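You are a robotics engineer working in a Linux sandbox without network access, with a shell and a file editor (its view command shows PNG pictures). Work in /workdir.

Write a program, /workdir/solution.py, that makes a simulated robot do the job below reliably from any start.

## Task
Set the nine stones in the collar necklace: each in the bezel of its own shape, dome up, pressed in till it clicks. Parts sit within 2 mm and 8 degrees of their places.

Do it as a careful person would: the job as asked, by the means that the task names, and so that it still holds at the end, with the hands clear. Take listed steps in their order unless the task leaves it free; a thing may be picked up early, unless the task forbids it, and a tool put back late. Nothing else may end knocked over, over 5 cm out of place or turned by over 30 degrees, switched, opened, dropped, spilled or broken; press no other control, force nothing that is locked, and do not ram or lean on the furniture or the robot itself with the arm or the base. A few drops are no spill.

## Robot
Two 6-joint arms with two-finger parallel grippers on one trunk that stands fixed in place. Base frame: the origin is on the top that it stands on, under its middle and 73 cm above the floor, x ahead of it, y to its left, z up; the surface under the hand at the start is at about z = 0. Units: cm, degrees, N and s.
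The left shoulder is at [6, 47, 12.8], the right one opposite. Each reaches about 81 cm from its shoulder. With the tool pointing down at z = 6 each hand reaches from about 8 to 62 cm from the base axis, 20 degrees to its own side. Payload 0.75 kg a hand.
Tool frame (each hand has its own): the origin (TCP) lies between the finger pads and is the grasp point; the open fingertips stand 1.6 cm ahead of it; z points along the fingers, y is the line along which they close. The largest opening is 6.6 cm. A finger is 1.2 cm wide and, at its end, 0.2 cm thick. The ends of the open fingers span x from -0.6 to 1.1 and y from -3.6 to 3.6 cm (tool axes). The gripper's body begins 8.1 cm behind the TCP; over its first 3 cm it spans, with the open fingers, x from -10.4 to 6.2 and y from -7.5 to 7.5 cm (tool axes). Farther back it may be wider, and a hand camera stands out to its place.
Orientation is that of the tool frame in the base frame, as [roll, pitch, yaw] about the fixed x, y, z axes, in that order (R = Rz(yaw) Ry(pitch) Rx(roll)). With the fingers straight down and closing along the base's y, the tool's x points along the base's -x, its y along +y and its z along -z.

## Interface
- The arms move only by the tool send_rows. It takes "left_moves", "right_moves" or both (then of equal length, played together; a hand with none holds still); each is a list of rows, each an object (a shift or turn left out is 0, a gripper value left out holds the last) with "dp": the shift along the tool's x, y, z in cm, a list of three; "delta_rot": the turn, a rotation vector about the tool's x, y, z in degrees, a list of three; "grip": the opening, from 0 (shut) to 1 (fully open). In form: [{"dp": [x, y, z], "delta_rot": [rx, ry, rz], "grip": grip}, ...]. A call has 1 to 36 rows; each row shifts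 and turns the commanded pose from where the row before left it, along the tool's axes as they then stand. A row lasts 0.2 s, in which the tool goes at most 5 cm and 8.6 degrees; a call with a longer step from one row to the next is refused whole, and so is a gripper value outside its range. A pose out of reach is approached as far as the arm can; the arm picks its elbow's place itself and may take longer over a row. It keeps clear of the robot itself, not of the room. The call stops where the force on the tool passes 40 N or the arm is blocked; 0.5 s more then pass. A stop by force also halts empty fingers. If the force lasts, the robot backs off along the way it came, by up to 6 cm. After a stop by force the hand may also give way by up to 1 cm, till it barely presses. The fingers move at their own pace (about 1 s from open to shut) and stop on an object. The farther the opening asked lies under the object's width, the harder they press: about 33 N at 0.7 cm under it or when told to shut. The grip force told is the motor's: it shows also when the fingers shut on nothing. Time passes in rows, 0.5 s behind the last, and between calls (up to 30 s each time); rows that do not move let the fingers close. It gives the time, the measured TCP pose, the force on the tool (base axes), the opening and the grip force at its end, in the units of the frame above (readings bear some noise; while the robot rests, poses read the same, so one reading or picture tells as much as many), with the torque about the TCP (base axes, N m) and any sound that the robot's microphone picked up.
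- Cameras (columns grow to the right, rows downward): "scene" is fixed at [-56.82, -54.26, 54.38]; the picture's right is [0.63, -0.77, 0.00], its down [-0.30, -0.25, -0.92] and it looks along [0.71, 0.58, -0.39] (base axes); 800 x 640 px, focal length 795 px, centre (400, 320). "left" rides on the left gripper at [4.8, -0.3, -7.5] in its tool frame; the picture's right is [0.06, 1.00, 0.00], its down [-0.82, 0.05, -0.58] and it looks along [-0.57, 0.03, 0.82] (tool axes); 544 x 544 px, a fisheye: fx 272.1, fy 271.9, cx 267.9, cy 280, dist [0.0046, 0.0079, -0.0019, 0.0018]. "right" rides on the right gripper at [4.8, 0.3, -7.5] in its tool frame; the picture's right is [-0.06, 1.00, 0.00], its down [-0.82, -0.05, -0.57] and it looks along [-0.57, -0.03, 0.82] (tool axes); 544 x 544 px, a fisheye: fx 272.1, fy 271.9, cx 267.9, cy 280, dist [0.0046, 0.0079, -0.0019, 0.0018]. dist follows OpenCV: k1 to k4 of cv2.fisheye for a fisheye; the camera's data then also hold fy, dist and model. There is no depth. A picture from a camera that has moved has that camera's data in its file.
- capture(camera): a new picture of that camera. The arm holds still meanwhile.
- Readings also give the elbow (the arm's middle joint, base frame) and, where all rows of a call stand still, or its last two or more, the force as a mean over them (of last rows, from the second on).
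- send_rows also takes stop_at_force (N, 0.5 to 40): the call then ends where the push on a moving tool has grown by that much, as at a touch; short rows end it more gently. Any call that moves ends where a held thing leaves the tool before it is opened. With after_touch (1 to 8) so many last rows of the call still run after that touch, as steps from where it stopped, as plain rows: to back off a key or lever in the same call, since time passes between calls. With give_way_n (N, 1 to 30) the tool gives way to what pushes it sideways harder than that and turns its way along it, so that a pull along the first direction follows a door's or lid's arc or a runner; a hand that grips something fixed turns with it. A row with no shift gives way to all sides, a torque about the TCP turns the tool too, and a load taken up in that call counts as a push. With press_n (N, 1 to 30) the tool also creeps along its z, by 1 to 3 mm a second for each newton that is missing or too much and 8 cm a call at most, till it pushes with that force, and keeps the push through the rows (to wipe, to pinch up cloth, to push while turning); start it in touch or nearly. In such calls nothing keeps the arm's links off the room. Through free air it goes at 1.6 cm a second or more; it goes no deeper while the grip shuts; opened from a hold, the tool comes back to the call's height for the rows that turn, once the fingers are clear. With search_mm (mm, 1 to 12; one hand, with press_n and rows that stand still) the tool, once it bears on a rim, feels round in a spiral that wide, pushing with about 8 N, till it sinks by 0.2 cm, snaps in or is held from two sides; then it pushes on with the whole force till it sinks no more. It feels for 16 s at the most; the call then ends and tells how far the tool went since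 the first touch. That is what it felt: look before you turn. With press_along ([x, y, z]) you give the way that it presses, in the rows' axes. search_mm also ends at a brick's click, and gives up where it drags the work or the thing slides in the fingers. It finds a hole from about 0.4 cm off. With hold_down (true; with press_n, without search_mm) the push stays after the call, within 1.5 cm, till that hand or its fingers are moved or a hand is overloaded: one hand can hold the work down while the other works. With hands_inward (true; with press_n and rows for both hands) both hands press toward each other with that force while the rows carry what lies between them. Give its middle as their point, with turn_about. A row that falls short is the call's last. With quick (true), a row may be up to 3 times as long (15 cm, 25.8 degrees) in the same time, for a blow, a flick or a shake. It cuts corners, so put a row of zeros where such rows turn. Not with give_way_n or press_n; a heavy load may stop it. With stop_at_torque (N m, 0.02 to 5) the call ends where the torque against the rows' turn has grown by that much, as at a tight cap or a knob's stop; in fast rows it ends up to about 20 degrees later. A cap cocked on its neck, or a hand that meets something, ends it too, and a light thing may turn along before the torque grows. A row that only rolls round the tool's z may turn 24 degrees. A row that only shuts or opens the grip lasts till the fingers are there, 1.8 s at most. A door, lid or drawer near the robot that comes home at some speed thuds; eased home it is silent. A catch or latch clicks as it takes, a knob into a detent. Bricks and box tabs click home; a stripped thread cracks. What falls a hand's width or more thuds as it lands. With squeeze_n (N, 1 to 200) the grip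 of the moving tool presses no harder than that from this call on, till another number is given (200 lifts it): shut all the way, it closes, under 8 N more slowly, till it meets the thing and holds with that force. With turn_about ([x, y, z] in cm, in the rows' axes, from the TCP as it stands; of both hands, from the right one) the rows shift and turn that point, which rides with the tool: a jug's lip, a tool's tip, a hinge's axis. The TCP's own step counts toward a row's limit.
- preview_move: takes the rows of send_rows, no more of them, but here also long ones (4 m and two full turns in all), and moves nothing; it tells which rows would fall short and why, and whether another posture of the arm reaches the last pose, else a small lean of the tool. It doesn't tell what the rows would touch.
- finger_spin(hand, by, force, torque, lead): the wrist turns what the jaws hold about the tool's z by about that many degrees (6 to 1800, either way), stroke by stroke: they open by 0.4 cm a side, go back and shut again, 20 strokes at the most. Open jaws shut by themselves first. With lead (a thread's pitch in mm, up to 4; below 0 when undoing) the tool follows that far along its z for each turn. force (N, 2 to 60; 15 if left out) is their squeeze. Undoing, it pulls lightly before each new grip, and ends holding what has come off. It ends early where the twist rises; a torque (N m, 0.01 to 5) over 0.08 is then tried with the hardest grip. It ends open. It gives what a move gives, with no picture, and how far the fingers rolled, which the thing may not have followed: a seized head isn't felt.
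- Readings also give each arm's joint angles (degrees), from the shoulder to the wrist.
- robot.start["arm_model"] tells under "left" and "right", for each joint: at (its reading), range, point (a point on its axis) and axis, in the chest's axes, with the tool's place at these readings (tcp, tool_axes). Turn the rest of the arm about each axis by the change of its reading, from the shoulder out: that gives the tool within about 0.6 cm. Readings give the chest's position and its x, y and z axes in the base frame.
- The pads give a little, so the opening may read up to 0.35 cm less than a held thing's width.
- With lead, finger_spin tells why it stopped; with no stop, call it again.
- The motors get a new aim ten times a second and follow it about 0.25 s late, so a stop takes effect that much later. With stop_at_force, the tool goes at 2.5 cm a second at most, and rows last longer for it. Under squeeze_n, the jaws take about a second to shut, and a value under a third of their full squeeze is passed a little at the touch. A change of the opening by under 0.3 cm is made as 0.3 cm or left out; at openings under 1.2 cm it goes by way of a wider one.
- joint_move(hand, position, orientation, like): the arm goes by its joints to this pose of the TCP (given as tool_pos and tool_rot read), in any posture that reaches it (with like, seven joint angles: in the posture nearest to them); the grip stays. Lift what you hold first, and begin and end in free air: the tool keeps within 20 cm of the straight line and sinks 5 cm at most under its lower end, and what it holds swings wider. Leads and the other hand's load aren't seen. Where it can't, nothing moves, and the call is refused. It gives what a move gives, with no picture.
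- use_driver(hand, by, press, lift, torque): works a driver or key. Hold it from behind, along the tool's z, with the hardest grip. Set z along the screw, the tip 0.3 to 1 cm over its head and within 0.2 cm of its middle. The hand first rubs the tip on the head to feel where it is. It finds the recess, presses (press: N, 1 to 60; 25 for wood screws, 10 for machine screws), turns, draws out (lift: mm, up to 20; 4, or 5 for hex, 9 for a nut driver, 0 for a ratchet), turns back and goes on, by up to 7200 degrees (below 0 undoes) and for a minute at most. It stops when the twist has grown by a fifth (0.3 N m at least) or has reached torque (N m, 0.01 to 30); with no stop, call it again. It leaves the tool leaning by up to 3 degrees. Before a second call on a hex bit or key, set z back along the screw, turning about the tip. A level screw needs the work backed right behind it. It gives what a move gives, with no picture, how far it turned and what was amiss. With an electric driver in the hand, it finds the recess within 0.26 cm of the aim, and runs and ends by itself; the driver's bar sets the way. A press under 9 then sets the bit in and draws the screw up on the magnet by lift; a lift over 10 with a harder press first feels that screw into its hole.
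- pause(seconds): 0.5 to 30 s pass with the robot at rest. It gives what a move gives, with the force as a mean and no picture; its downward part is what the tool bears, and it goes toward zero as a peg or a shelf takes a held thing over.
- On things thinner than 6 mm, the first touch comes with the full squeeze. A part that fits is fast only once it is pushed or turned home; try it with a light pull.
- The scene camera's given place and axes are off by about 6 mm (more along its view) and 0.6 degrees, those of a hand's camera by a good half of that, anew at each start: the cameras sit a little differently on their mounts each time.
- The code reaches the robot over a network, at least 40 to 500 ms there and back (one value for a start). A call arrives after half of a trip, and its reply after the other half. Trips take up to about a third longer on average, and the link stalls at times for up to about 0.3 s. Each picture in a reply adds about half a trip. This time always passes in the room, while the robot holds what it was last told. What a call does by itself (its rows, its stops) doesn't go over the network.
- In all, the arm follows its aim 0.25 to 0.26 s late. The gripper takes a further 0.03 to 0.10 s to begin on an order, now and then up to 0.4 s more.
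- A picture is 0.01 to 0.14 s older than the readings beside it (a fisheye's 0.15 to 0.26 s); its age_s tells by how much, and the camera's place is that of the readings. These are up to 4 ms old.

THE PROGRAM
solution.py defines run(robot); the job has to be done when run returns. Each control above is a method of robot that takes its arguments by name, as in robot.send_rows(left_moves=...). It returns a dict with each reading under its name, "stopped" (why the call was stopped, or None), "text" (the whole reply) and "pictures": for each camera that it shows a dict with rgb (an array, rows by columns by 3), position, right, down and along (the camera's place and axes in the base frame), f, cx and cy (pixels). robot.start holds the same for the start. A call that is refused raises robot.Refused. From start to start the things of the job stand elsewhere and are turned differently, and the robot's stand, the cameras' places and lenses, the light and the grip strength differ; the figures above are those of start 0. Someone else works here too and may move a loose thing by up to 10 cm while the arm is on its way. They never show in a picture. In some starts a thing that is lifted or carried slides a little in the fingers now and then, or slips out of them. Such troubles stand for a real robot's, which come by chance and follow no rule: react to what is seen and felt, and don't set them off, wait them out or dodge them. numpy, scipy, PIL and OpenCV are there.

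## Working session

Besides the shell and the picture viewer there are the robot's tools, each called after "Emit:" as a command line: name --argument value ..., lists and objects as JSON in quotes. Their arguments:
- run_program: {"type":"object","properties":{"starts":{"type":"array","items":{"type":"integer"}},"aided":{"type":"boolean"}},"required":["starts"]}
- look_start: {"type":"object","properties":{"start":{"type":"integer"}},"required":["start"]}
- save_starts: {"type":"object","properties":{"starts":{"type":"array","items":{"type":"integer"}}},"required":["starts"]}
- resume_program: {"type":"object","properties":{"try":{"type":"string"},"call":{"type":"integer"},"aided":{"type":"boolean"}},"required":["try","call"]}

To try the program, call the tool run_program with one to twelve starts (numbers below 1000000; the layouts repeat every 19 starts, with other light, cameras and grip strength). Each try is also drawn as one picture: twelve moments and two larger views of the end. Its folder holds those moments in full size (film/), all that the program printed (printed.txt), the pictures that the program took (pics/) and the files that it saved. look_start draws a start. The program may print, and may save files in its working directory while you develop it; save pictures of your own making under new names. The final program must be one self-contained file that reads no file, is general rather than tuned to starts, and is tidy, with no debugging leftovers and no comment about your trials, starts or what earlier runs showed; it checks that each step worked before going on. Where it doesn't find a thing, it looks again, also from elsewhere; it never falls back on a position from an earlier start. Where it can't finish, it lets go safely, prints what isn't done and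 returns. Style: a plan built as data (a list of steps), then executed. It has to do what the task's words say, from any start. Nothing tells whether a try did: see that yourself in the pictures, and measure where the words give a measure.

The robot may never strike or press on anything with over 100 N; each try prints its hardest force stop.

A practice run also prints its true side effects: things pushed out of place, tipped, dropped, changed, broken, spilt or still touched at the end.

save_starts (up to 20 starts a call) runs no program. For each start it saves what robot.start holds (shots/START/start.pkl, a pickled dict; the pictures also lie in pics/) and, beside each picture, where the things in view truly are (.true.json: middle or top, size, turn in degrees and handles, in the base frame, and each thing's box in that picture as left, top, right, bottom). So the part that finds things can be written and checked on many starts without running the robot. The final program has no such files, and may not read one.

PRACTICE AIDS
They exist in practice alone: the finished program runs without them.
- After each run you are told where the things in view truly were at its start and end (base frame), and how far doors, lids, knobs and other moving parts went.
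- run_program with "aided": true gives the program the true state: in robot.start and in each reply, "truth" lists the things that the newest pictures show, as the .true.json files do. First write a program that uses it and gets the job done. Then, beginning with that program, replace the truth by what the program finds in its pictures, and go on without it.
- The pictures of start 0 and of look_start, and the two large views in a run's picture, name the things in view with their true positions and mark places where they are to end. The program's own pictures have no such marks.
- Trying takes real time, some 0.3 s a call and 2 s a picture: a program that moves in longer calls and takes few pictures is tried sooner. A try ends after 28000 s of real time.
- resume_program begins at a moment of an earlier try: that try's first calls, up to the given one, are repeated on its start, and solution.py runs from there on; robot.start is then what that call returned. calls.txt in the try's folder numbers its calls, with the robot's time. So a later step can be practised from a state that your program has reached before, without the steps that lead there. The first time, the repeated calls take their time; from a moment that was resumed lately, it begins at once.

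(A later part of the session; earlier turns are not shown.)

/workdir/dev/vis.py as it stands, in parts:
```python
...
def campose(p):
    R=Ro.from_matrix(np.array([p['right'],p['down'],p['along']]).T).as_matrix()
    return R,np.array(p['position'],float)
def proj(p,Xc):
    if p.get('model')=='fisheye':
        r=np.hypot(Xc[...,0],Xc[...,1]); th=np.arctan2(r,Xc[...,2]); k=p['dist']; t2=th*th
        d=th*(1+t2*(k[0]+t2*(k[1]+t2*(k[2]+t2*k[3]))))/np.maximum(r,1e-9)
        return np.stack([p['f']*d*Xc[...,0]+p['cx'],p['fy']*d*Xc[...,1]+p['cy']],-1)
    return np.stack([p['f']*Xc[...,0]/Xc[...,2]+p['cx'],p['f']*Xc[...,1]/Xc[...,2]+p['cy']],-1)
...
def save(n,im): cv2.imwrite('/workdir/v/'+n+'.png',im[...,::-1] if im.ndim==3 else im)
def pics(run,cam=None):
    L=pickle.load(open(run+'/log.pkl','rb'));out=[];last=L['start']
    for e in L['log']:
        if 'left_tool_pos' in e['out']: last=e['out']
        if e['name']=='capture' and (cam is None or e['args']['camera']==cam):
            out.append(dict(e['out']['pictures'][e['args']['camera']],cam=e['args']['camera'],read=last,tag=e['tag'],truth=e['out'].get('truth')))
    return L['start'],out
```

View /workdir/v/m.png

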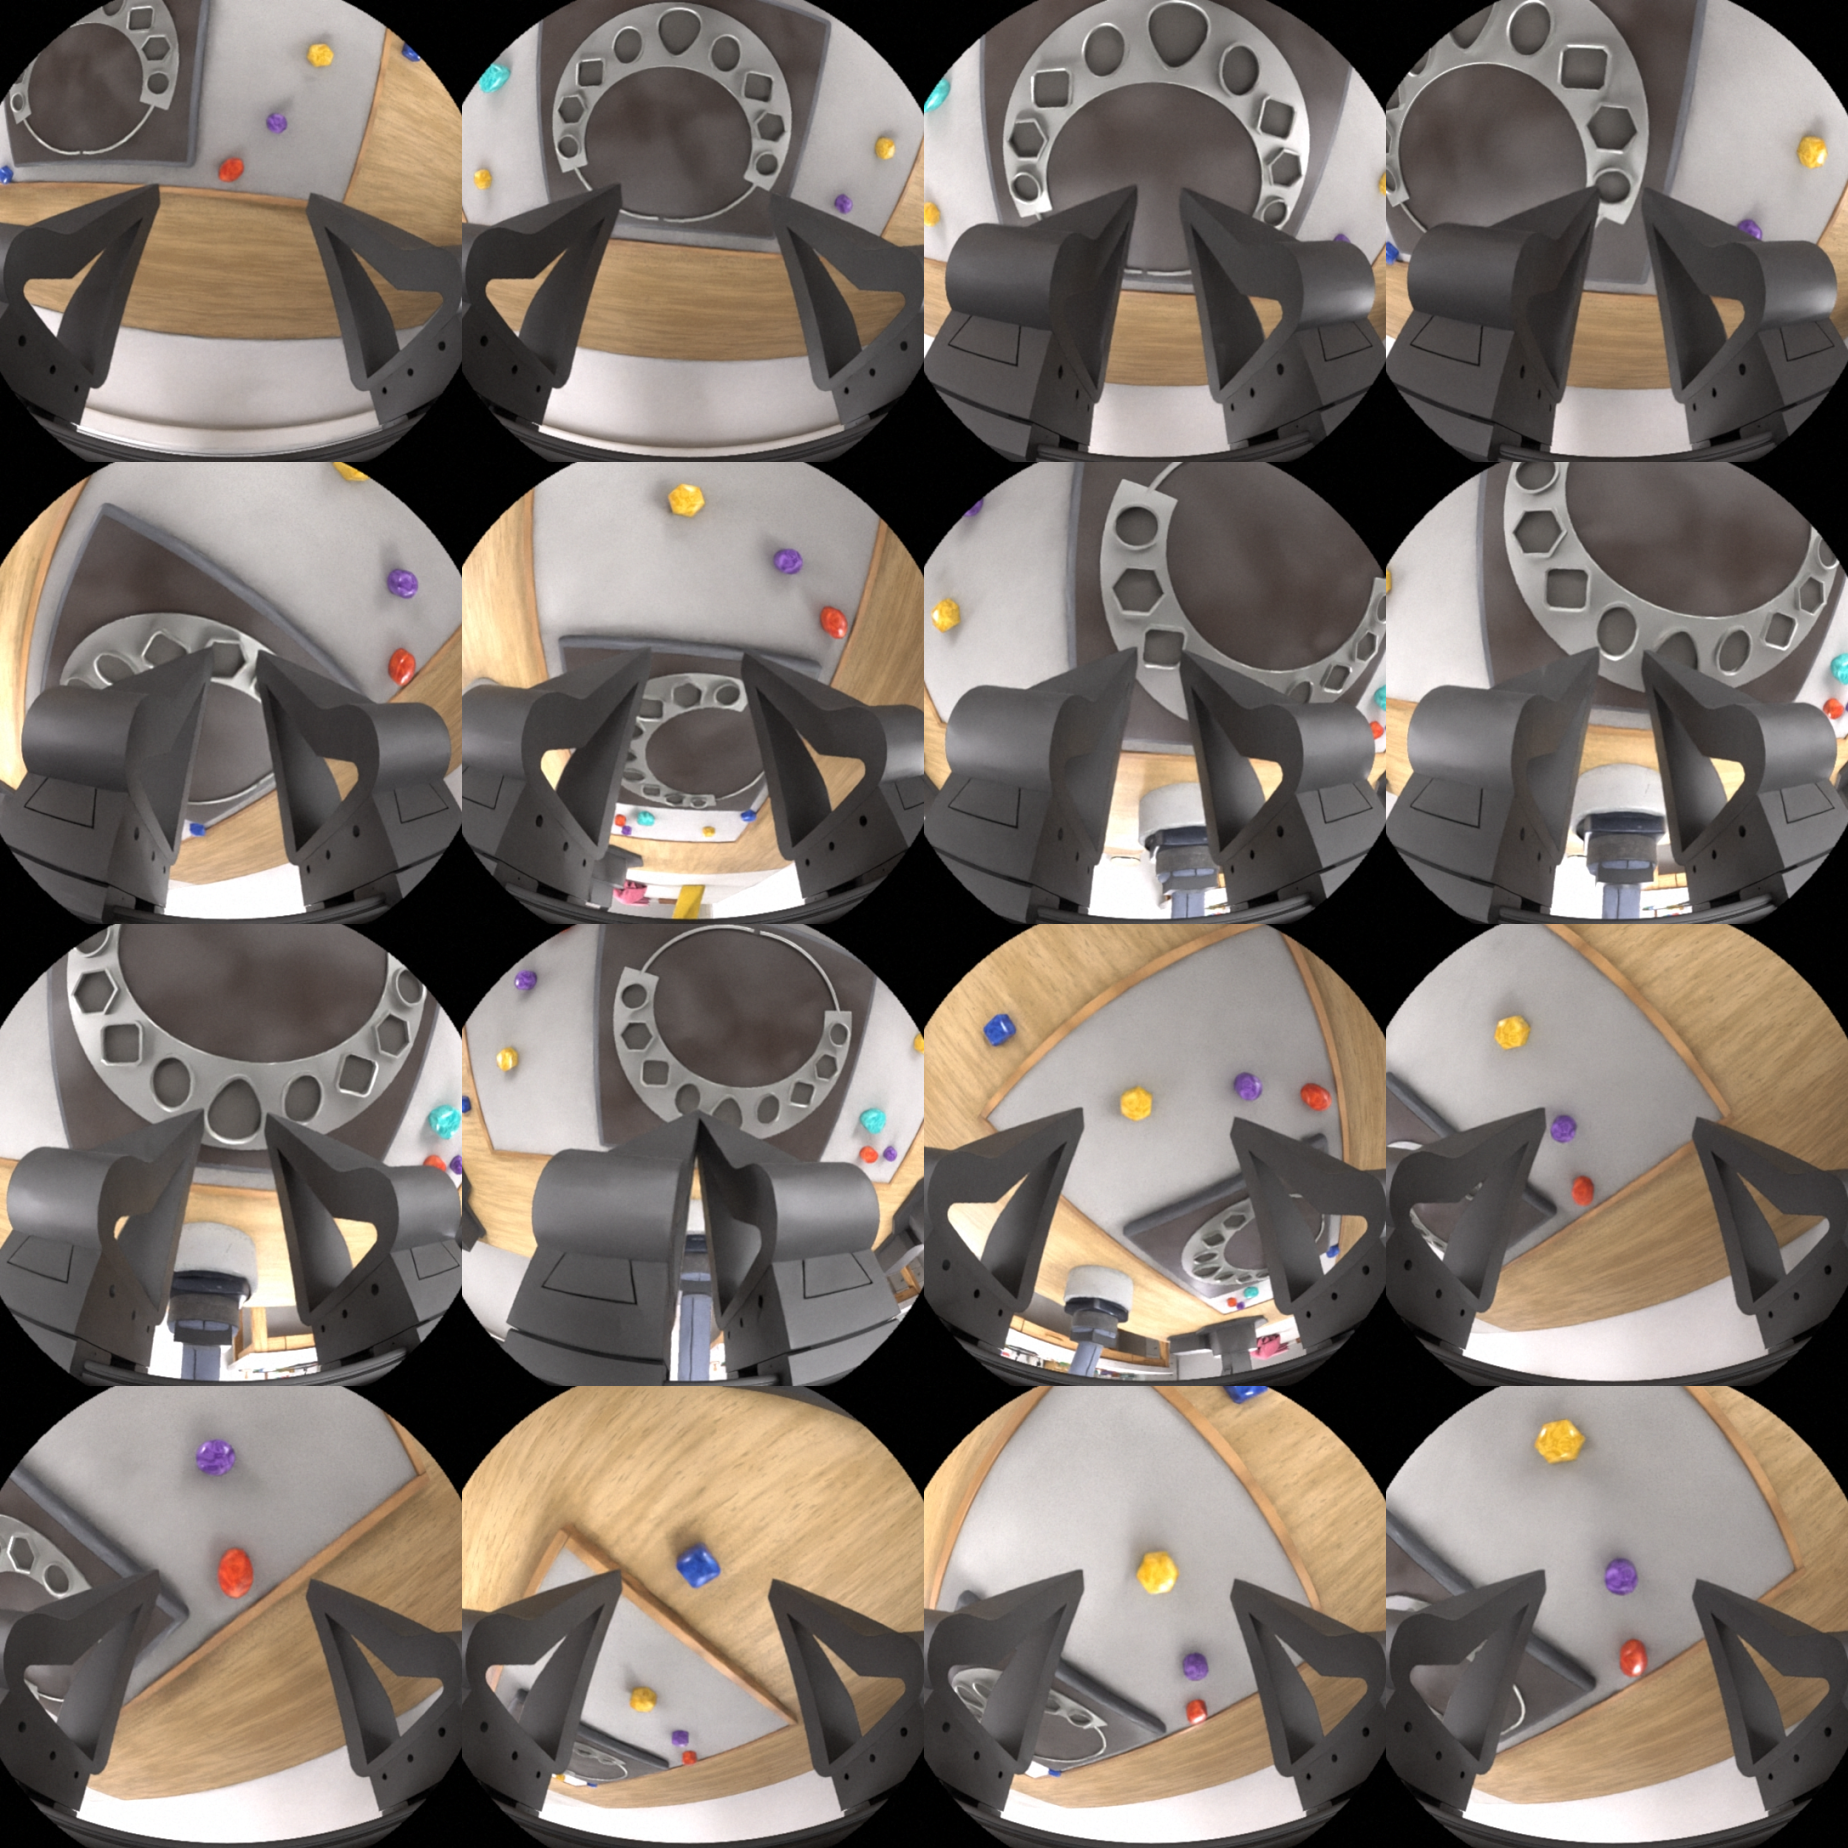

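View /workdir/v/z.png

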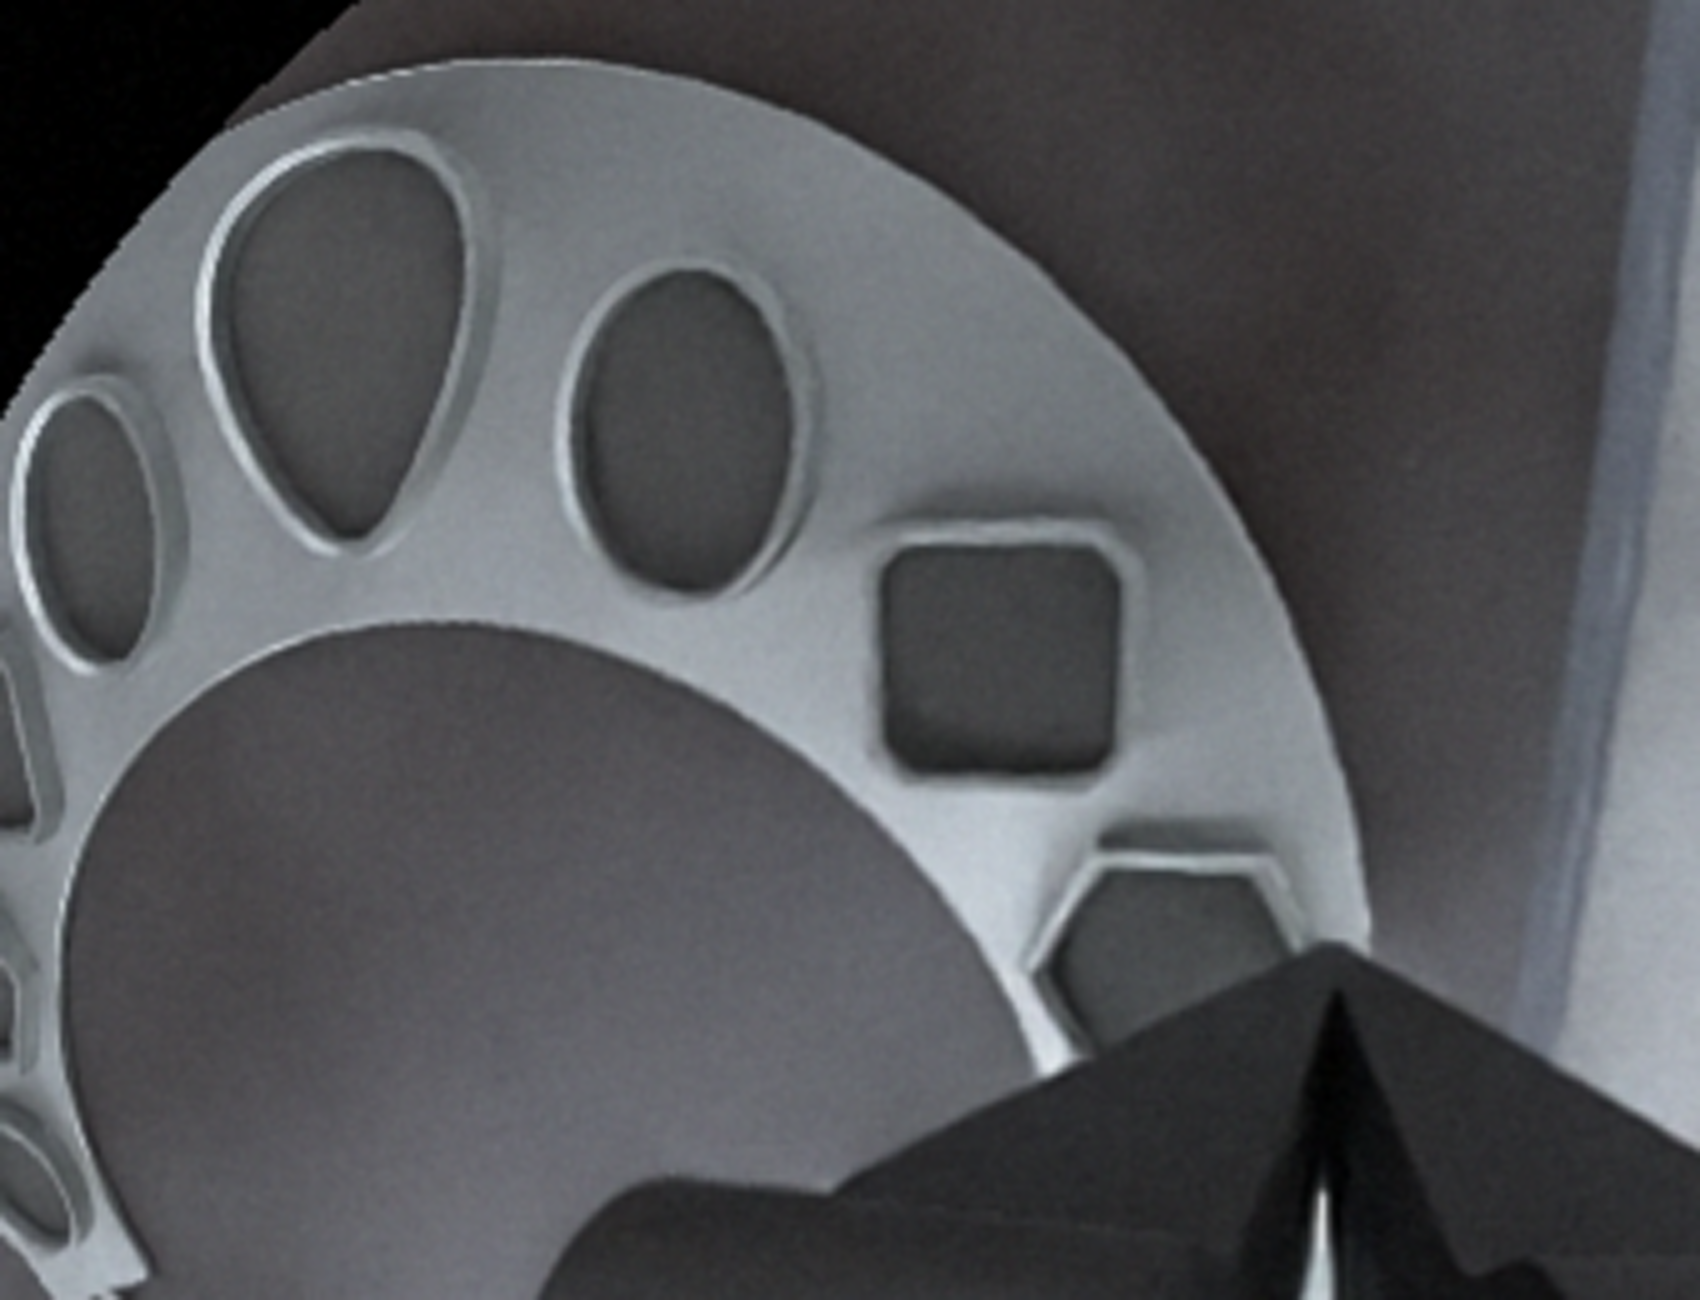

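```bash
cd /workdir/dev; python3 - <<'E'
from vis import *
rows=[]
for run in ['005_start7','005_start26']:
    st,P=pics('../runs/'+run)
    r=[]
    for p in P:
        if 'stone' in p['tag']:
            hsv=cv2.cvtColor(p['rgb'],cv2.COLOR_RGB2HSV)
            m=(hsv[...,1]>150)&(hsv[...,2]>70); m[280:]=0; m[:170]=0; m[:,:200]=0; m[:,340:]=0
            n,l,s,c=cv2.connectedComponentsWithStats(m.astype(np.uint8)); u,v=c[1+s[1:,4].argmax()].astype(int)
            r.append(cv2.resize(p['rgb'][v-38:v+38,u-38:u+38],None,fx=4,fy=4,interpolation=cv2.INTER_CUBIC))
    r.append(r[0]*0); rows+= [np.hstack(r[:5]),np.hstack(r[5:])]
print(p['truth'][0])
save('m',np.vstack(rows))
im=P[12]['rgb'][200:480,60:480].astype(float); im=(255*(im/255)**0.55).astype(np.uint8)
save('z',cv2.resize(im,None,fx=3,fy=3,interpolation=cv2.INTER_CUBIC))
E
```

```text
Traceback (most recent call last):
  File "<stdin>", line 10, in <module>
ValueError: attempt to get argmax of an empty sequence
```

```bash
cd /workdir/dev; python3 - <<'E'
from vis import *
rows=[]
for run in ['005_start7','005_start26']:
    st,P=pics('../runs/'+run)
    r=[]
    for p in P:
        if 'stone' in p['tag']:
            hsv=cv2.cvtColor(p['rgb'],cv2.COLOR_RGB2HSV)
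            wood=(hsv[...,0]>8)&(hsv[...,0]<25)&(hsv[...,1]<150)
            m=(hsv[...,1]>90)&(hsv[...,2]>70)&~wood; m[280:]=0; m[:170]=0; m[:,:200]=0; m[:,340:]=0
            n,l,s,c=cv2.connectedComponentsWithStats(m.astype(np.uint8)); u,v=c[1+s[1:,4].argmax()].astype(int)
            r.append(cv2.resize(p['rgb'][v-38:v+38,u-38:u+38],None,fx=4,fy=4,interpolation=cv2.INTER_CUBIC))
    r.append(r[0]*0); rows+= [np.hstack(r[:5]),np.hstack(r[5:])]
print(p['truth'][0])
save('m',np.vstack(rows))
im=P[12]['rgb'][200:480,60:480].astype(float); im=(255*(im/255)**0.55).astype(np.uint8)
save('z',cv2.resize(im,None,fx=3,fy=3,interpolation=cv2.INTER_CUBIC))
E
```

```text
{'name': 'teardrop stone', 'centre': [18.5, -16.6, 1.6], 'size': [2.6, 3.3, 1.4], 'yaw': 2.0, 'tilt': 0, 'foot_top_z': [0.9, 2.3]}
```

View /workdir/v/m.png

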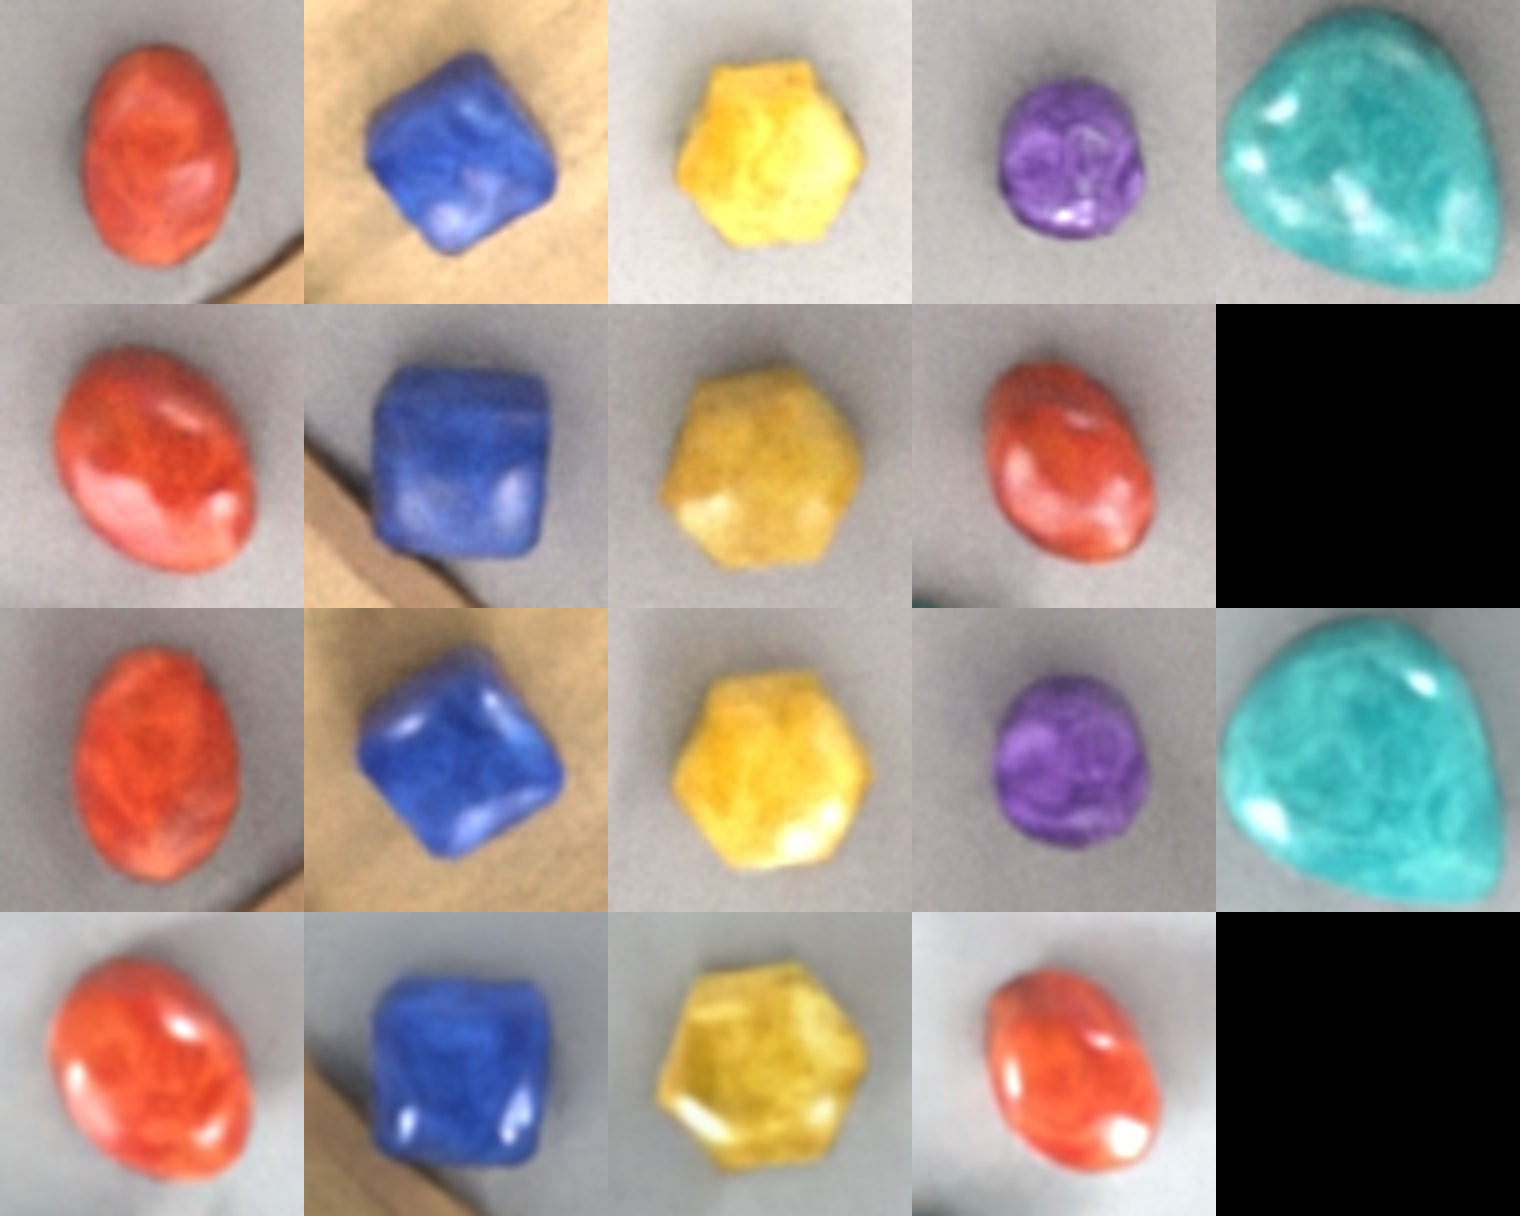

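View /workdir/v/z.png

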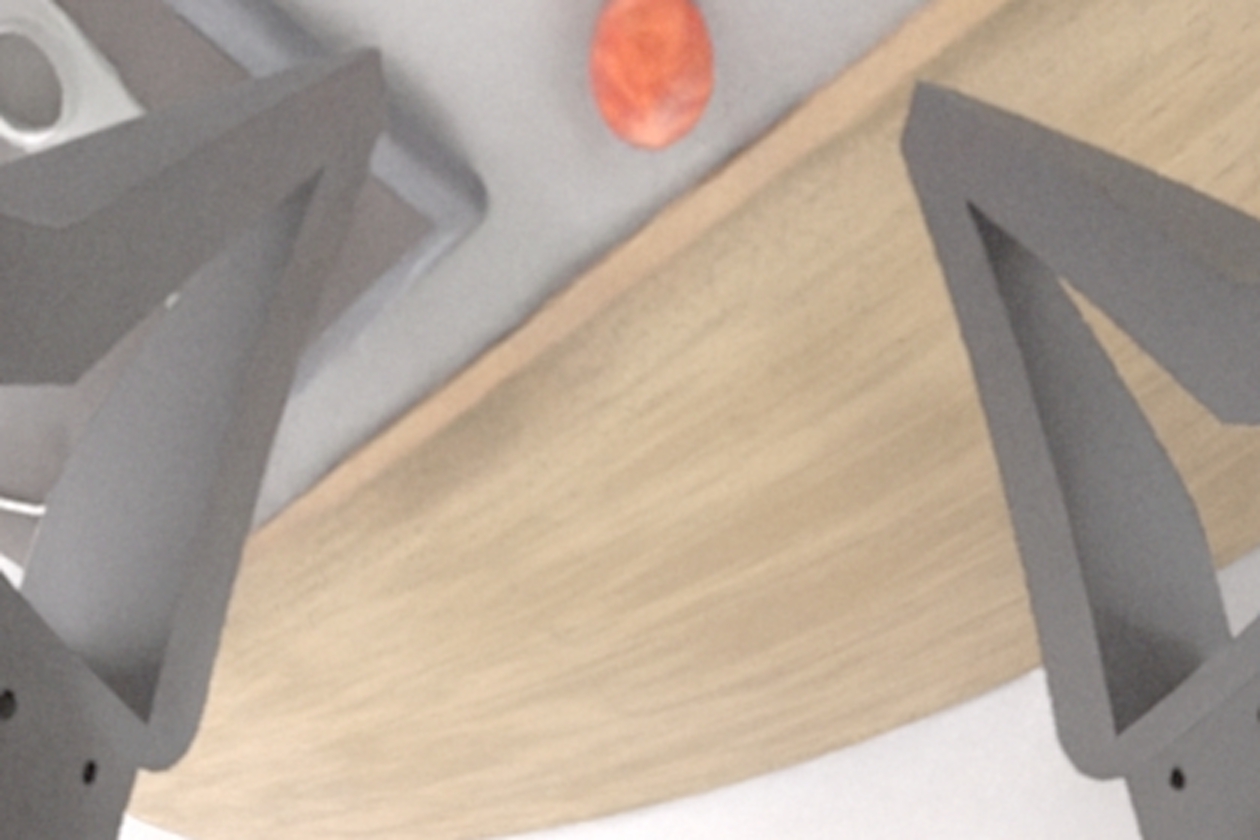

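```bash
cd /workdir/dev; cat > ba.py <<'E'
from vis import *
from scipy.interpolate import CubicSpline
P0=dict(ocx=1.0,oa=9.2,ob=9.3,icx=2.5,ia=5.9,ib=6.4,
  tx=-6.0,ox=-4.75,oy=3.32,sx=-2.78,sy=5.99,hx=-0.06,hy=7.5,rx=2.98,ry=7.98,
  rr=.9,hr=1.0,sh=.95,sc=.3,oa_=1.3,ob_=.95,
  t0=1.7,t1=1.55,t2=1.35,t3=1.25,t4=1.3,t5=1.45,t6=1.62,t7=1.7,t8=1.7,
  zp=2.6,zpw=2.5,zr=3.0,zf=2.7,px=9.6,py=10.4,zpad=2.4,pox=10.,poy=10.8,zpo=2.2,zpow=1.0,
  o3=0,o4=0,i3=0,i4=0)
def closed(xy):
    t=np.roll(xy,-1,0)-np.roll(xy,1,0); t/=np.linalg.norm(t,axis=1)[:,None]
    return xy,np.c_[t[:,1],-t[:,0]]
def contours(m):
    C=[]
    a=np.radians(np.linspace(75,285,106))
    for nm,cx,A,B,k3,k4,sg in (('outer',m['ocx'],m['oa'],m['ob'],m['o3'],m['o4'],1),('inner',m['icx'],m['ia'],m['ib'],m['i3'],m['i4'],-1)):
        aa=a if sg>0 else np.radians(np.linspace(85,275,76))
        f=1+k3*np.cos(3*aa)+k4*np.cos(4*aa)
        xy=np.c_[cx+A*f*np.cos(aa),B*f*np.sin(aa)]
        t=np.gradient(xy,axis=0); t/=np.linalg.norm(t,axis=1)[:,None]
        C.append((nm,xy,sg*np.c_[t[:,1],-t[:,0]],m['zp'],m['zpw']))
    a=np.arange(32)*np.pi/16; u=np.c_[np.cos(a),np.sin(a)]
    sh={}
    sh['r']=(u[::1]*m['rr'],u)
    sh['o']=closed(u*[m['oa_'],m['ob_']])
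    rad=[m['t%d'%i] for i in range(9)]; sp=CubicSpline(np.arange(17)*np.pi/8,rad+rad[-2::-1],bc_type='periodic')
    a2=np.arange(48)*np.pi/24; sh['t']=closed(np.c_[np.cos(a2),np.sin(a2)]*sp(a2)[:,None])
    for k,n,r,l in (('s',4,m['sh'],.55),('h',6,m['hr'],.36)):
        xy=[];nn=[]
        for i in range(n):
            c,s=np.cos(2*np.pi*i/n),np.sin(2*np.pi*i/n)
            for w in np.linspace(-l,l,7 if n==4 else 5): xy.append([r*c-w*s,r*s+w*c]);nn.append([c,s])
        sh[k]=(np.array(xy),np.array(nn))
    for k in 'toshr':
        for sg in ([1] if k=='t' else [1,-1]):
            C.append((k+str(sg),sh[k][0]+[m[k+'x'],sg*m.get(k+'y',0)],-sh[k][1],m['zr'],m['zf']))
    for nm,hx,hy,sg,z1,z2 in (('pad',m['pox'],m['poy'],-1,m['zpo'],m['zpow']),):
        xy=[];nn=[]
        for s in (1,-1):
            for w in np.linspace(-.9,.9,40):
                xy+=[[s*hx,w*hy],[w*hx,s*hy]]; nn+=[[s,0],[0,s]]
        C.append((nm,np.array(xy),sg*np.array(nn,float),z1,z2))
    names=np.concatenate([[c[0]]*len(c[1]) for c in C])
    return names,np.vstack([c[1] for c in C]),np.vstack([c[2] for c in C]),np.concatenate([[c[3]]*len(c[1]) for c in C]),np.concatenate([[c[4]]*len(c[1]) for c in C])
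def pts3(M,t,wall=None):
    names,xy,n,z1,z2=M
    if wall is None:
        wall=((t[:2]-xy)*n).sum(1)>0
        wall=np.where(names=='pad',~wall,wall)
    return np.c_[xy,np.where(wall,z2,z1)],wall
def free(p,uv):
    w=p['read'][p['cam']+'_width']
    du=np.maximum(abs(uv[:,0]-268)-14*w-8,0)
    return (uv[:,1]<208+np.minimum(.38*du,45))&(np.hypot(uv[:,0]-268,uv[:,1]-280)<292)&(uv.min(1)>4)&(uv.max(1)<539)
def samp(im,uv): return ndi.map_coordinates(im,[uv[...,1],uv[...,0]],order=1,mode='nearest')
def grey(p): 
    if 'g' not in p: p['g']=p['rgb'].astype(np.float32).min(2)
    return p['g']
def step(R,t,d): return Ro.from_rotvec(d[3:]).as_matrix()@R,t+d[:3]
def jac(p,X,R,t):
    uv=proj(p,(X-t)@R)
    return uv,np.stack([(proj(p,(X-b)@A)-uv)/1e-4 for A,b in (step(R,t,1e-4*e) for e in np.eye(6))],-1)
def find(p,M,R,t,rng):
    X,wall=pts3(M,t); n=M[2]
    uv=proj(p,(X-t)@R); tg=proj(p,(X+.01*np.c_[-n[:,1],n[:,0],0*n[:,0]]-t)@R)-uv; nn=proj(p,(X+.01*np.c_[n,0*n[:,0]]-t)@R)-uv
    tg/=np.linalg.norm(tg,axis=1)[:,None]; N=np.c_[tg[:,1],-tg[:,0]]; N*=np.sign((N*nn).sum(1))[:,None]
    s=np.arange(-rng-1,rng+1.01,.25)
    prof=sum(samp(grey(p),uv[:,None]+N[:,None]*s[:,None]+k*tg[:,None]) for k in (-1,0,1))/3
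    g=-ndi.gaussian_filter1d(prof,3,axis=1,order=1)*4
    gw=g*np.exp(-.5*(s/(rng*1.2))**2)
    i=gw[:,4:-4].argmax(1)+4; r=np.arange(len(i))
    for _ in range(3): i=np.clip(i+np.sign(g[r,i+1]-g[r,i-1]).astype(int)*((g[r,i+1]>g[r,i])|(g[r,i-1]>g[r,i])),2,len(s)-3)
    a,b,c=g[r,i-1],g[r,i],g[r,i+1]
    off=s[i]+.25*np.clip(.5*(a-c)/np.minimum(a-2*b+c,-1e-6),-1,1)
    ok=free(p,uv)&(b>5)&(abs(off)<rng)
    return ok,uv+N*off[:,None],N,wall
def track(p,M,R,t,ranges=(14,10,7,5,3,3,2)):
    for rng in ranges:
        ok,e,N,wall=find(p,M,R,t,rng); X,_=pts3(M,t,wall)
        for it in range(4):
            uv,J=jac(p,X[ok],R,t); r=((e[ok]-uv)*N[ok]).sum(1); A=(J*N[ok][:,:,None]).sum(1)
            w=1/(1+(r/(rng*.25))**2)*np.where(M[0][ok]=='pad',.3,1)
            R,t=step(R,t,np.linalg.solve(A.T@(A*w[:,None])+np.diag([.1]*3+[30]*3),A.T@(w*r)))
    return R,t,ok,r
def coarse(p,M,R,t):
    best=None
    g=ndi.gaussian_filter(grey(p),2.5)
    X,wall=pts3(M,t); n3=np.c_[M[2],0*X[:,0]]
    res=[]
    for dx in np.arange(-2.4,2.5,.3):
      for dy in np.arange(-2.4,2.5,.3):
        for dz in (-1,0,1):
            tt=t+[dx,dy,dz]
            a=proj(p,(X-.25*n3-tt)@R);b=proj(p,(X+.25*n3-tt)@R)
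            res.append((np.clip(samp(g,a)-samp(g,b),-40,40)[free(p,a)].sum(),tt))
    return R,max(res,key=lambda r:r[0])[1]
def draw(p,M,R,t,s=2):
    im=cv2.resize(p['rgb'][:290],None,fx=s,fy=s,interpolation=cv2.INTER_CUBIC)
    X,wall=pts3(M,t); uv=proj(p,(X-t)@R)
    for (u,v),w,f in zip(uv,wall,free(p,uv)):
        if f: cv2.circle(im,(int(round((u+.5)*s-.5)),int(round((v+.5)*s-.5))),1,(255,0,0) if w else (0,255,0),-1)
    return im
def load():
    A=[]
    for run,c in (('003_start0',[22.5,-5.5,0]),('005_start7',[22.5,-.5,0]),('005_start26',[22.5,-.5,0])):
        st,P=pics('../runs/'+run)
        for i,p in enumerate(P):
            if p['cam']=='scene': continue
            if run[:3]=='003' and i not in (0,1,4): continue
            if run[:3]=='005' and (i if i<16 else i-16) not in (0,1,2,3,4,6,7,8,9): continue
            p['c']=np.array(c);p['run']=run;p['start']=st; A.append(p)
    return A
if __name__=='__main__':
    A=load(); m=dict(P0); M=contours(m)
    for p in A:
        R,t=campose(p); t=t-p['c']
        R,t=coarse(p,M,R,t); p['R'],p['t'],ok,r=track(p,M,R,t)
        print(p['run'],p['cam'],ok.sum(),np.median(abs(r)).round(2),p['t']+p['c']-campose(p)[1],Ro.from_matrix(p['R']@campose(p)[0].T).as_rotvec(degrees=True))
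    pickle.dump((m,[(p['R'],p['t']) for p in A]),open('ba0.pkl','wb'))
E
python3 ba.py
```

```text
003_start0 left 466 0.77 [-0.843  0.394  1.132] [ 2.293 -1.78   1.333]
003_start0 left 252 0.54 [-1.301  0.548  0.572] [ 1.522 -5.417  1.197]
003_start0 left 174 0.32 [0.187 0.668 1.133] [2.33  0.859 0.508]
005_start7 left 262 0.42 [0.945 0.065 0.612] [-1.417  3.923  2.78 ]
005_start7 left 485 0.7 [-1.253 -0.583  0.908] [-0.729 -2.004  3.137]
005_start7 left 364 0.61 [-0.823 -0.57   0.652] [-0.985 -0.691  3.414]
005_start7 left 277 0.61 [-0.362 -0.481  0.966] [-0.173  1.301  3.23 ]
005_start7 left 85 0.19 [ 0.578 -0.132 -0.584] [0.896 8.194 2.281]
005_start7 left 181 0.68 [1.215 0.828 0.611] [0.535 2.595 3.247]
005_start7 left 298 0.68 [0.888 0.366 0.797] [1.845 1.978 3.18 ]
005_start7 left 289 0.97 [0.801 0.439 0.663] [1.127 1.594 3.346]
005_start7 left 427 0.77 [0.582 0.222 1.153] [ 1.929 -0.098  3.03 ]
005_start7 right 221 0.54 [ 0.879 -0.275 -0.492] [2.344 0.627 2.143]
005_start7 right 458 0.7 [-0.996  0.33  -0.014] [ 2.059 -3.428  1.871]
005_start7 right 380 0.75 [-0.804  0.53  -0.249] [ 1.708 -2.515  2.015]
005_start7 right 293 0.91 [-0.379  0.429  0.056] [ 1.148 -1.533  2.006]
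005_start7 right 119 0.34 [-1.295 -1.28  -1.694] [12.927 -7.502  1.353]
005_start7 right 272 0.82 [-0.611  1.096  0.317] [ 2.322 -0.522  1.515]
005_start7 right 311 0.75 [-0.905  1.374  0.168] [ 1.869 -0.67   1.93 ]
005_start7 right 308 0.91 [-1.209  1.235  0.201] [ 2.699 -2.067  2.309]
005_start7 right 440 0.82 [-0.98   1.226  0.526] [ 2.271 -1.869  1.842]
005_start26 left 203 0.52 [-0.018 -0.346  0.859] [ 0.866 -1.568  3.274]
005_start26 left 508 0.67 [-0.087 -0.516  0.522] [ 0.075 -1.371  3.109]
005_start26 left 409 0.87 [ 0.145 -0.571  0.192] [ 0.038 -0.583  3.155]
005_start26 left 202 0.37 [ 0.311 -0.455  0.33 ] [ 0.89  -0.129  2.42 ]
005_start26 left 124 0.85 [-0.362 -1.156  1.431] [ 5.876 -0.565  3.79 ]
005_start26 left 213 0.55 [0.065 0.65  0.288] [0.469 1.915 3.059]
005_start26 left 339 0.71 [0.004 0.501 0.236] [0.492 2.238 3.105]
005_start26 left 309 0.71 [-0.089  0.597  0.107] [-0.337  1.963  3.182]
005_start26 left 456 0.52 [-0.554  0.313  0.706] [ 0.874 -0.576  2.929]
005_start26 right 227 0.51 [ 1.018 -0.157 -0.336] [2.412 1.293 1.772]
005_start26 right 501 0.71 [-0.955  0.602  0.039] [ 1.857 -3.145  1.459]
005_start26 right 398 0.91 [-0.716  0.598 -0.242] [ 2.329 -2.2    1.563]
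005_start26 right 322 0.79 [-0.3    0.351 -0.04 ] [ 1.738 -1.017  1.698]
005_start26 right 117 0.24 [ 0.434  0.579 -1.621] [4.065 3.508 1.846]
005_start26 right 281 0.65 [-0.837  1.054  0.171] [ 1.777 -0.936  1.618]
005_start26 right 335 1.0 [-1.021  1.229  0.105] [ 1.675 -0.724  1.636]
005_start26 right 309 0.82 [-1.341  1.287  0.082] [ 1.827 -2.141  1.794]
005_start26 right 458 0.58 [-1.275  1.167  0.494] [ 1.718 -2.547  1.51 ]
```

```bash
cd /workdir/dev; cat > ba2.py <<'E'
from ba import *
import sys
A=load(); m,poses=pickle.load(open(sys.argv[1],'rb'))
for p,(R,t) in zip(A,poses): p['R'],p['t']=R,t
fixed={'zr','poy','oa'}-{'oa'}
fixed|={'px','py','zpad','sc','t0x'}
keys=[k for k in m if k not in fixed]
prior={k:(1/.3) for k in keys}
for it,rng in enumerate([6,5,4,3,3,2.5,2,2,2]):
    M=contours(m); dM=[contours(dict(m,**{k:m[k]+1e-4})) for k in keys]
    H=np.diag([prior[k]**2 for k in keys]); g=np.zeros(len(keys)); allr=[];alln=[];allw=[]
    for p in A:
        p['R'],p['t'],_,_=track(p,M,p['R'],p['t'],(rng,))
        R,t=p['R'],p['t']
        ok,e,N,wall=find(p,M,R,t,rng); X,_=pts3(M,t,wall)
        uv,J=jac(p,X[ok],R,t); r=((e[ok]-uv)*N[ok]).sum(1); Ap=(J*N[ok][:,:,None]).sum(1)
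        B=np.stack([(((proj(p,(pts3(d,t,wall)[0][ok]-t)@R)-uv)/1e-4)*N[ok]).sum(1) for d in dM],1)
        w=1/(1+(r/(rng*.25))**2)*np.where(M[0][ok]=='pad',.3,1)
        Hpp=Ap.T@(Ap*w[:,None]); Hpb=Ap.T@(B*w[:,None]); K=np.linalg.solve(Hpp,Hpb)
        H+=B.T@(B*w[:,None])-Hpb.T@K; g+=B.T@(w*r)-K.T@(Ap.T@(w*r))
        allr.append(r);alln.append(M[0][ok]);allw.append(wall[ok])
    d=np.linalg.solve(H,g)
    for k,v in zip(keys,d): m[k]+=v
    r=np.concatenate(allr);nm=np.concatenate(alln);wl=np.concatenate(allw)
    print(it,np.median(abs(r)),abs(d).max())
print({k:round(float(v),3) for k,v in m.items()})
for n in np.unique(nm):
    print(n,[ (int(((nm==n)&(wl==b)).sum()),np.median(r[(nm==n)&(wl==b)]).round(2),np.median(abs(r[(nm==n)&(wl==b)])).round(2)) for b in (False,True)])
M=contours(m)
for p in A:
    p['R'],p['t'],ok,r=track(p,M,p['R'],p['t'],(3,2,2))
    print(p['run'],p['cam'],ok.sum(),np.median(abs(r)).round(2),p['t']+p['c']-campose(p)[1],Ro.from_matrix(p['R']@campose(p)[0].T).as_rotvec(degrees=True))
pickle.dump((m,[(p['R'],p['t']) for p in A]),open(sys.argv[2],'wb'))
save('m',np.vstack([draw(A[i],M,A[i]['R'],A[i]['t'],3) for i in (5,28)]))
E
python3 ba2.py ba0.pkl ba1.pkl | sed 's/np.float64//g'
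```

```text
0 0.9312277659773953 1.6098304995267199
1 0.29228258505465277 0.7695733783422811
2 0.24869845609647065 0.6607302222997001
3 0.23740411130711675 0.699171988177673
4 0.22025662101806393 0.41908878087337603
5 0.2114585973322351 0.21310082425172838
6 0.20538435876370134 0.11899646768418339
7 0.20432754792273333 0.08043017288170037
8 0.20345463976264333 0.05453644932619305
{'ocx': 1.775, 'oa': 10.015, 'ob': 9.014, 'icx': 2.537, 'ia': 5.845, 'ib': 6.306, 'tx': -5.821, 'ox': -4.663, 'oy': 3.216, 'sx': -2.756, 'sy': 5.754, 'hx': -0.124, 'hy': 7.25, 'rx': 2.762, 'ry': 7.607, 'rr': 0.888, 'hr': 0.998, 'sh': 0.941, 'sc': 0.3, 'oa_': 1.296, 'ob_': 0.947, 't0': 1.731, 't1': 1.507, 't2': 1.296, 't3': 1.241, 't4': 1.303, 't5': 1.463, 't6': 1.615, 't7': 1.658, 't8': 1.648, 'zp': 2.692, 'zpw': 2.623, 'zr': 3.0, 'zf': 2.953, 'px': 9.6, 'py': 10.4, 'zpad': 2.4, 'pox': 9.989, 'poy': 10.8, 'zpo': 2.223, 'zpow': 0.867, 'o3': 0.013, 'o4': 0.003, 'i3': -0.001, 'i4': -0.0}
h-1 [(443, (0.02), (0.19)), (452, (0.11), (0.26))]
h1 [(423, (-0.11), (0.25)), (503, (-0.03), (0.36))]
inner [(347, (-0.0), (0.17)), (1979, (-0.0), (0.16))]
o-1 [(348, (-0.03), (0.2)), (392, (0.14), (0.27))]
o1 [(389, (-0.05), (0.25)), (398, (-0.1), (0.44))]
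outer [(1979, (0.01), (0.13)), (224, (-0.06), (0.16))]
pad [(1699, (0.01), (0.18)), (225, (-0.08), (0.36))]
r-1 [(361, (0.08), (0.21)), (312, (0.08), (0.34))]
r1 [(335, (-0.03), (0.24)), (333, (0.06), (0.31))]
s-1 [(334, (-0.08), (0.2)), (477, (0.16), (0.31))]
s1 [(351, (-0.11), (0.24)), (494, (-0.1), (0.41))]
t1 [(341, (-0.03), (0.18)), (448, (0.02), (0.25))]
003_start0 left 474 0.2 [0.399 0.559 0.985] [1.877 1.569 1.031]
003_start0 left 303 0.18 [0.414 0.441 1.009] [2.158 1.646 1.117]
003_start0 left 240 0.19 [0.289 0.365 0.985] [2.24  1.358 1.307]
005_start7 left 312 0.14 [-0.573 -0.589  0.596] [-0.748  0.055  3.063]
005_start7 left 527 0.16 [-0.562 -0.665  0.634] [-0.457  0.08   3.073]
005_start7 left 479 0.23 [-0.534 -0.631  0.589] [-0.531  0.259  3.135]
005_start7 left 329 0.17 [-0.611 -0.69   0.636] [-0.273 -0.152  3.147]
005_start7 left 97 0.15 [-0.761  0.17   0.731] [-0.023  0.534  3.126]
005_start7 left 231 0.21 [0.64  0.534 0.519] [0.774 0.553 3.174]
005_start7 left 362 0.21 [0.562 0.508 0.527] [0.82  0.514 3.107]
005_start7 left 370 0.24 [0.593 0.507 0.494] [0.877 0.565 3.082]
005_start7 left 448 0.18 [0.595 0.497 0.535] [0.835 0.423 3.16 ]
005_start7 right 263 0.18 [-0.436  0.462 -0.317] [ 1.056 -2.752  1.757]
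005_start7 right 525 0.15 [-0.578  0.509 -0.263] [ 1.672 -2.13   1.743]
005_start7 right 461 0.2 [-0.578  0.546 -0.297] [ 1.667 -1.857  1.811]
005_start7 right 319 0.23 [-0.551  0.641 -0.254] [ 1.33  -2.603  1.937]
005_start7 right 150 0.27 [-0.288  0.786 -0.372] [ 2.128 -2.121  2.116]
005_start7 right 319 0.26 [-0.933  1.174 -0.033] [ 2.782 -1.64   1.956]
005_start7 right 359 0.28 [-0.973  1.22  -0.029] [ 2.796 -1.223  1.942]
005_start7 right 357 0.21 [-1.013  1.207 -0.028] [ 2.932 -1.289  1.892]
005_start7 right 471 0.14 [-0.923  1.1    0.014] [ 2.871 -1.47   1.777]
005_start26 left 229 0.41 [-0.987 -0.931  0.713] [ 1.449 -3.818  3.837]
005_start26 left 522 0.19 [ 0.299 -0.549  0.089] [ 0.1   -0.043  3.059]
005_start26 left 469 0.17 [ 0.332 -0.563  0.015] [0.12  0.072 3.086]
005_start26 left 238 0.29 [ 0.374 -0.574  0.056] [0.261 0.36  3.076]
005_start26 left 78 0.36 [-0.463 -2.44   2.208] [11.356 -1.425  3.037]
005_start26 left 247 0.31 [-0.275  0.494  0.012] [0.131 0.781 3.095]
005_start26 left 359 0.24 [-0.321  0.463 -0.012] [0.104 0.596 3.1  ]
005_start26 left 357 0.2 [-0.32   0.485 -0.055] [0.026 0.667 3.095]
005_start26 left 461 0.25 [-0.313  0.492  0.033] [-0.023  0.657  3.053]
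005_start26 right 269 0.26 [-0.43   0.556 -0.293] [ 1.372 -2.518  1.432]
005_start26 right 521 0.22 [-0.566  0.597 -0.34 ] [ 2.012 -1.864  1.369]
005_start26 right 448 0.21 [-0.533  0.62  -0.385] [ 2.115 -1.579  1.463]
005_start26 right 351 0.24 [-0.526  0.625 -0.343] [ 1.606 -2.264  1.602]
005_start26 right 143 0.18 [-0.237  0.976 -0.47 ] [ 1.779 -1.092  1.654]
005_start26 right 317 0.25 [-1.063  1.172 -0.125] [ 2.043 -1.717  1.679]
005_start26 right 364 0.16 [-1.126  1.194 -0.123] [ 2.101 -1.427  1.612]
005_start26 right 350 0.19 [-1.164  1.192 -0.132] [ 2.233 -1.446  1.534]
005_start26 right 469 0.21 [-1.105  1.114 -0.051] [ 2.112 -1.716  1.436]
```

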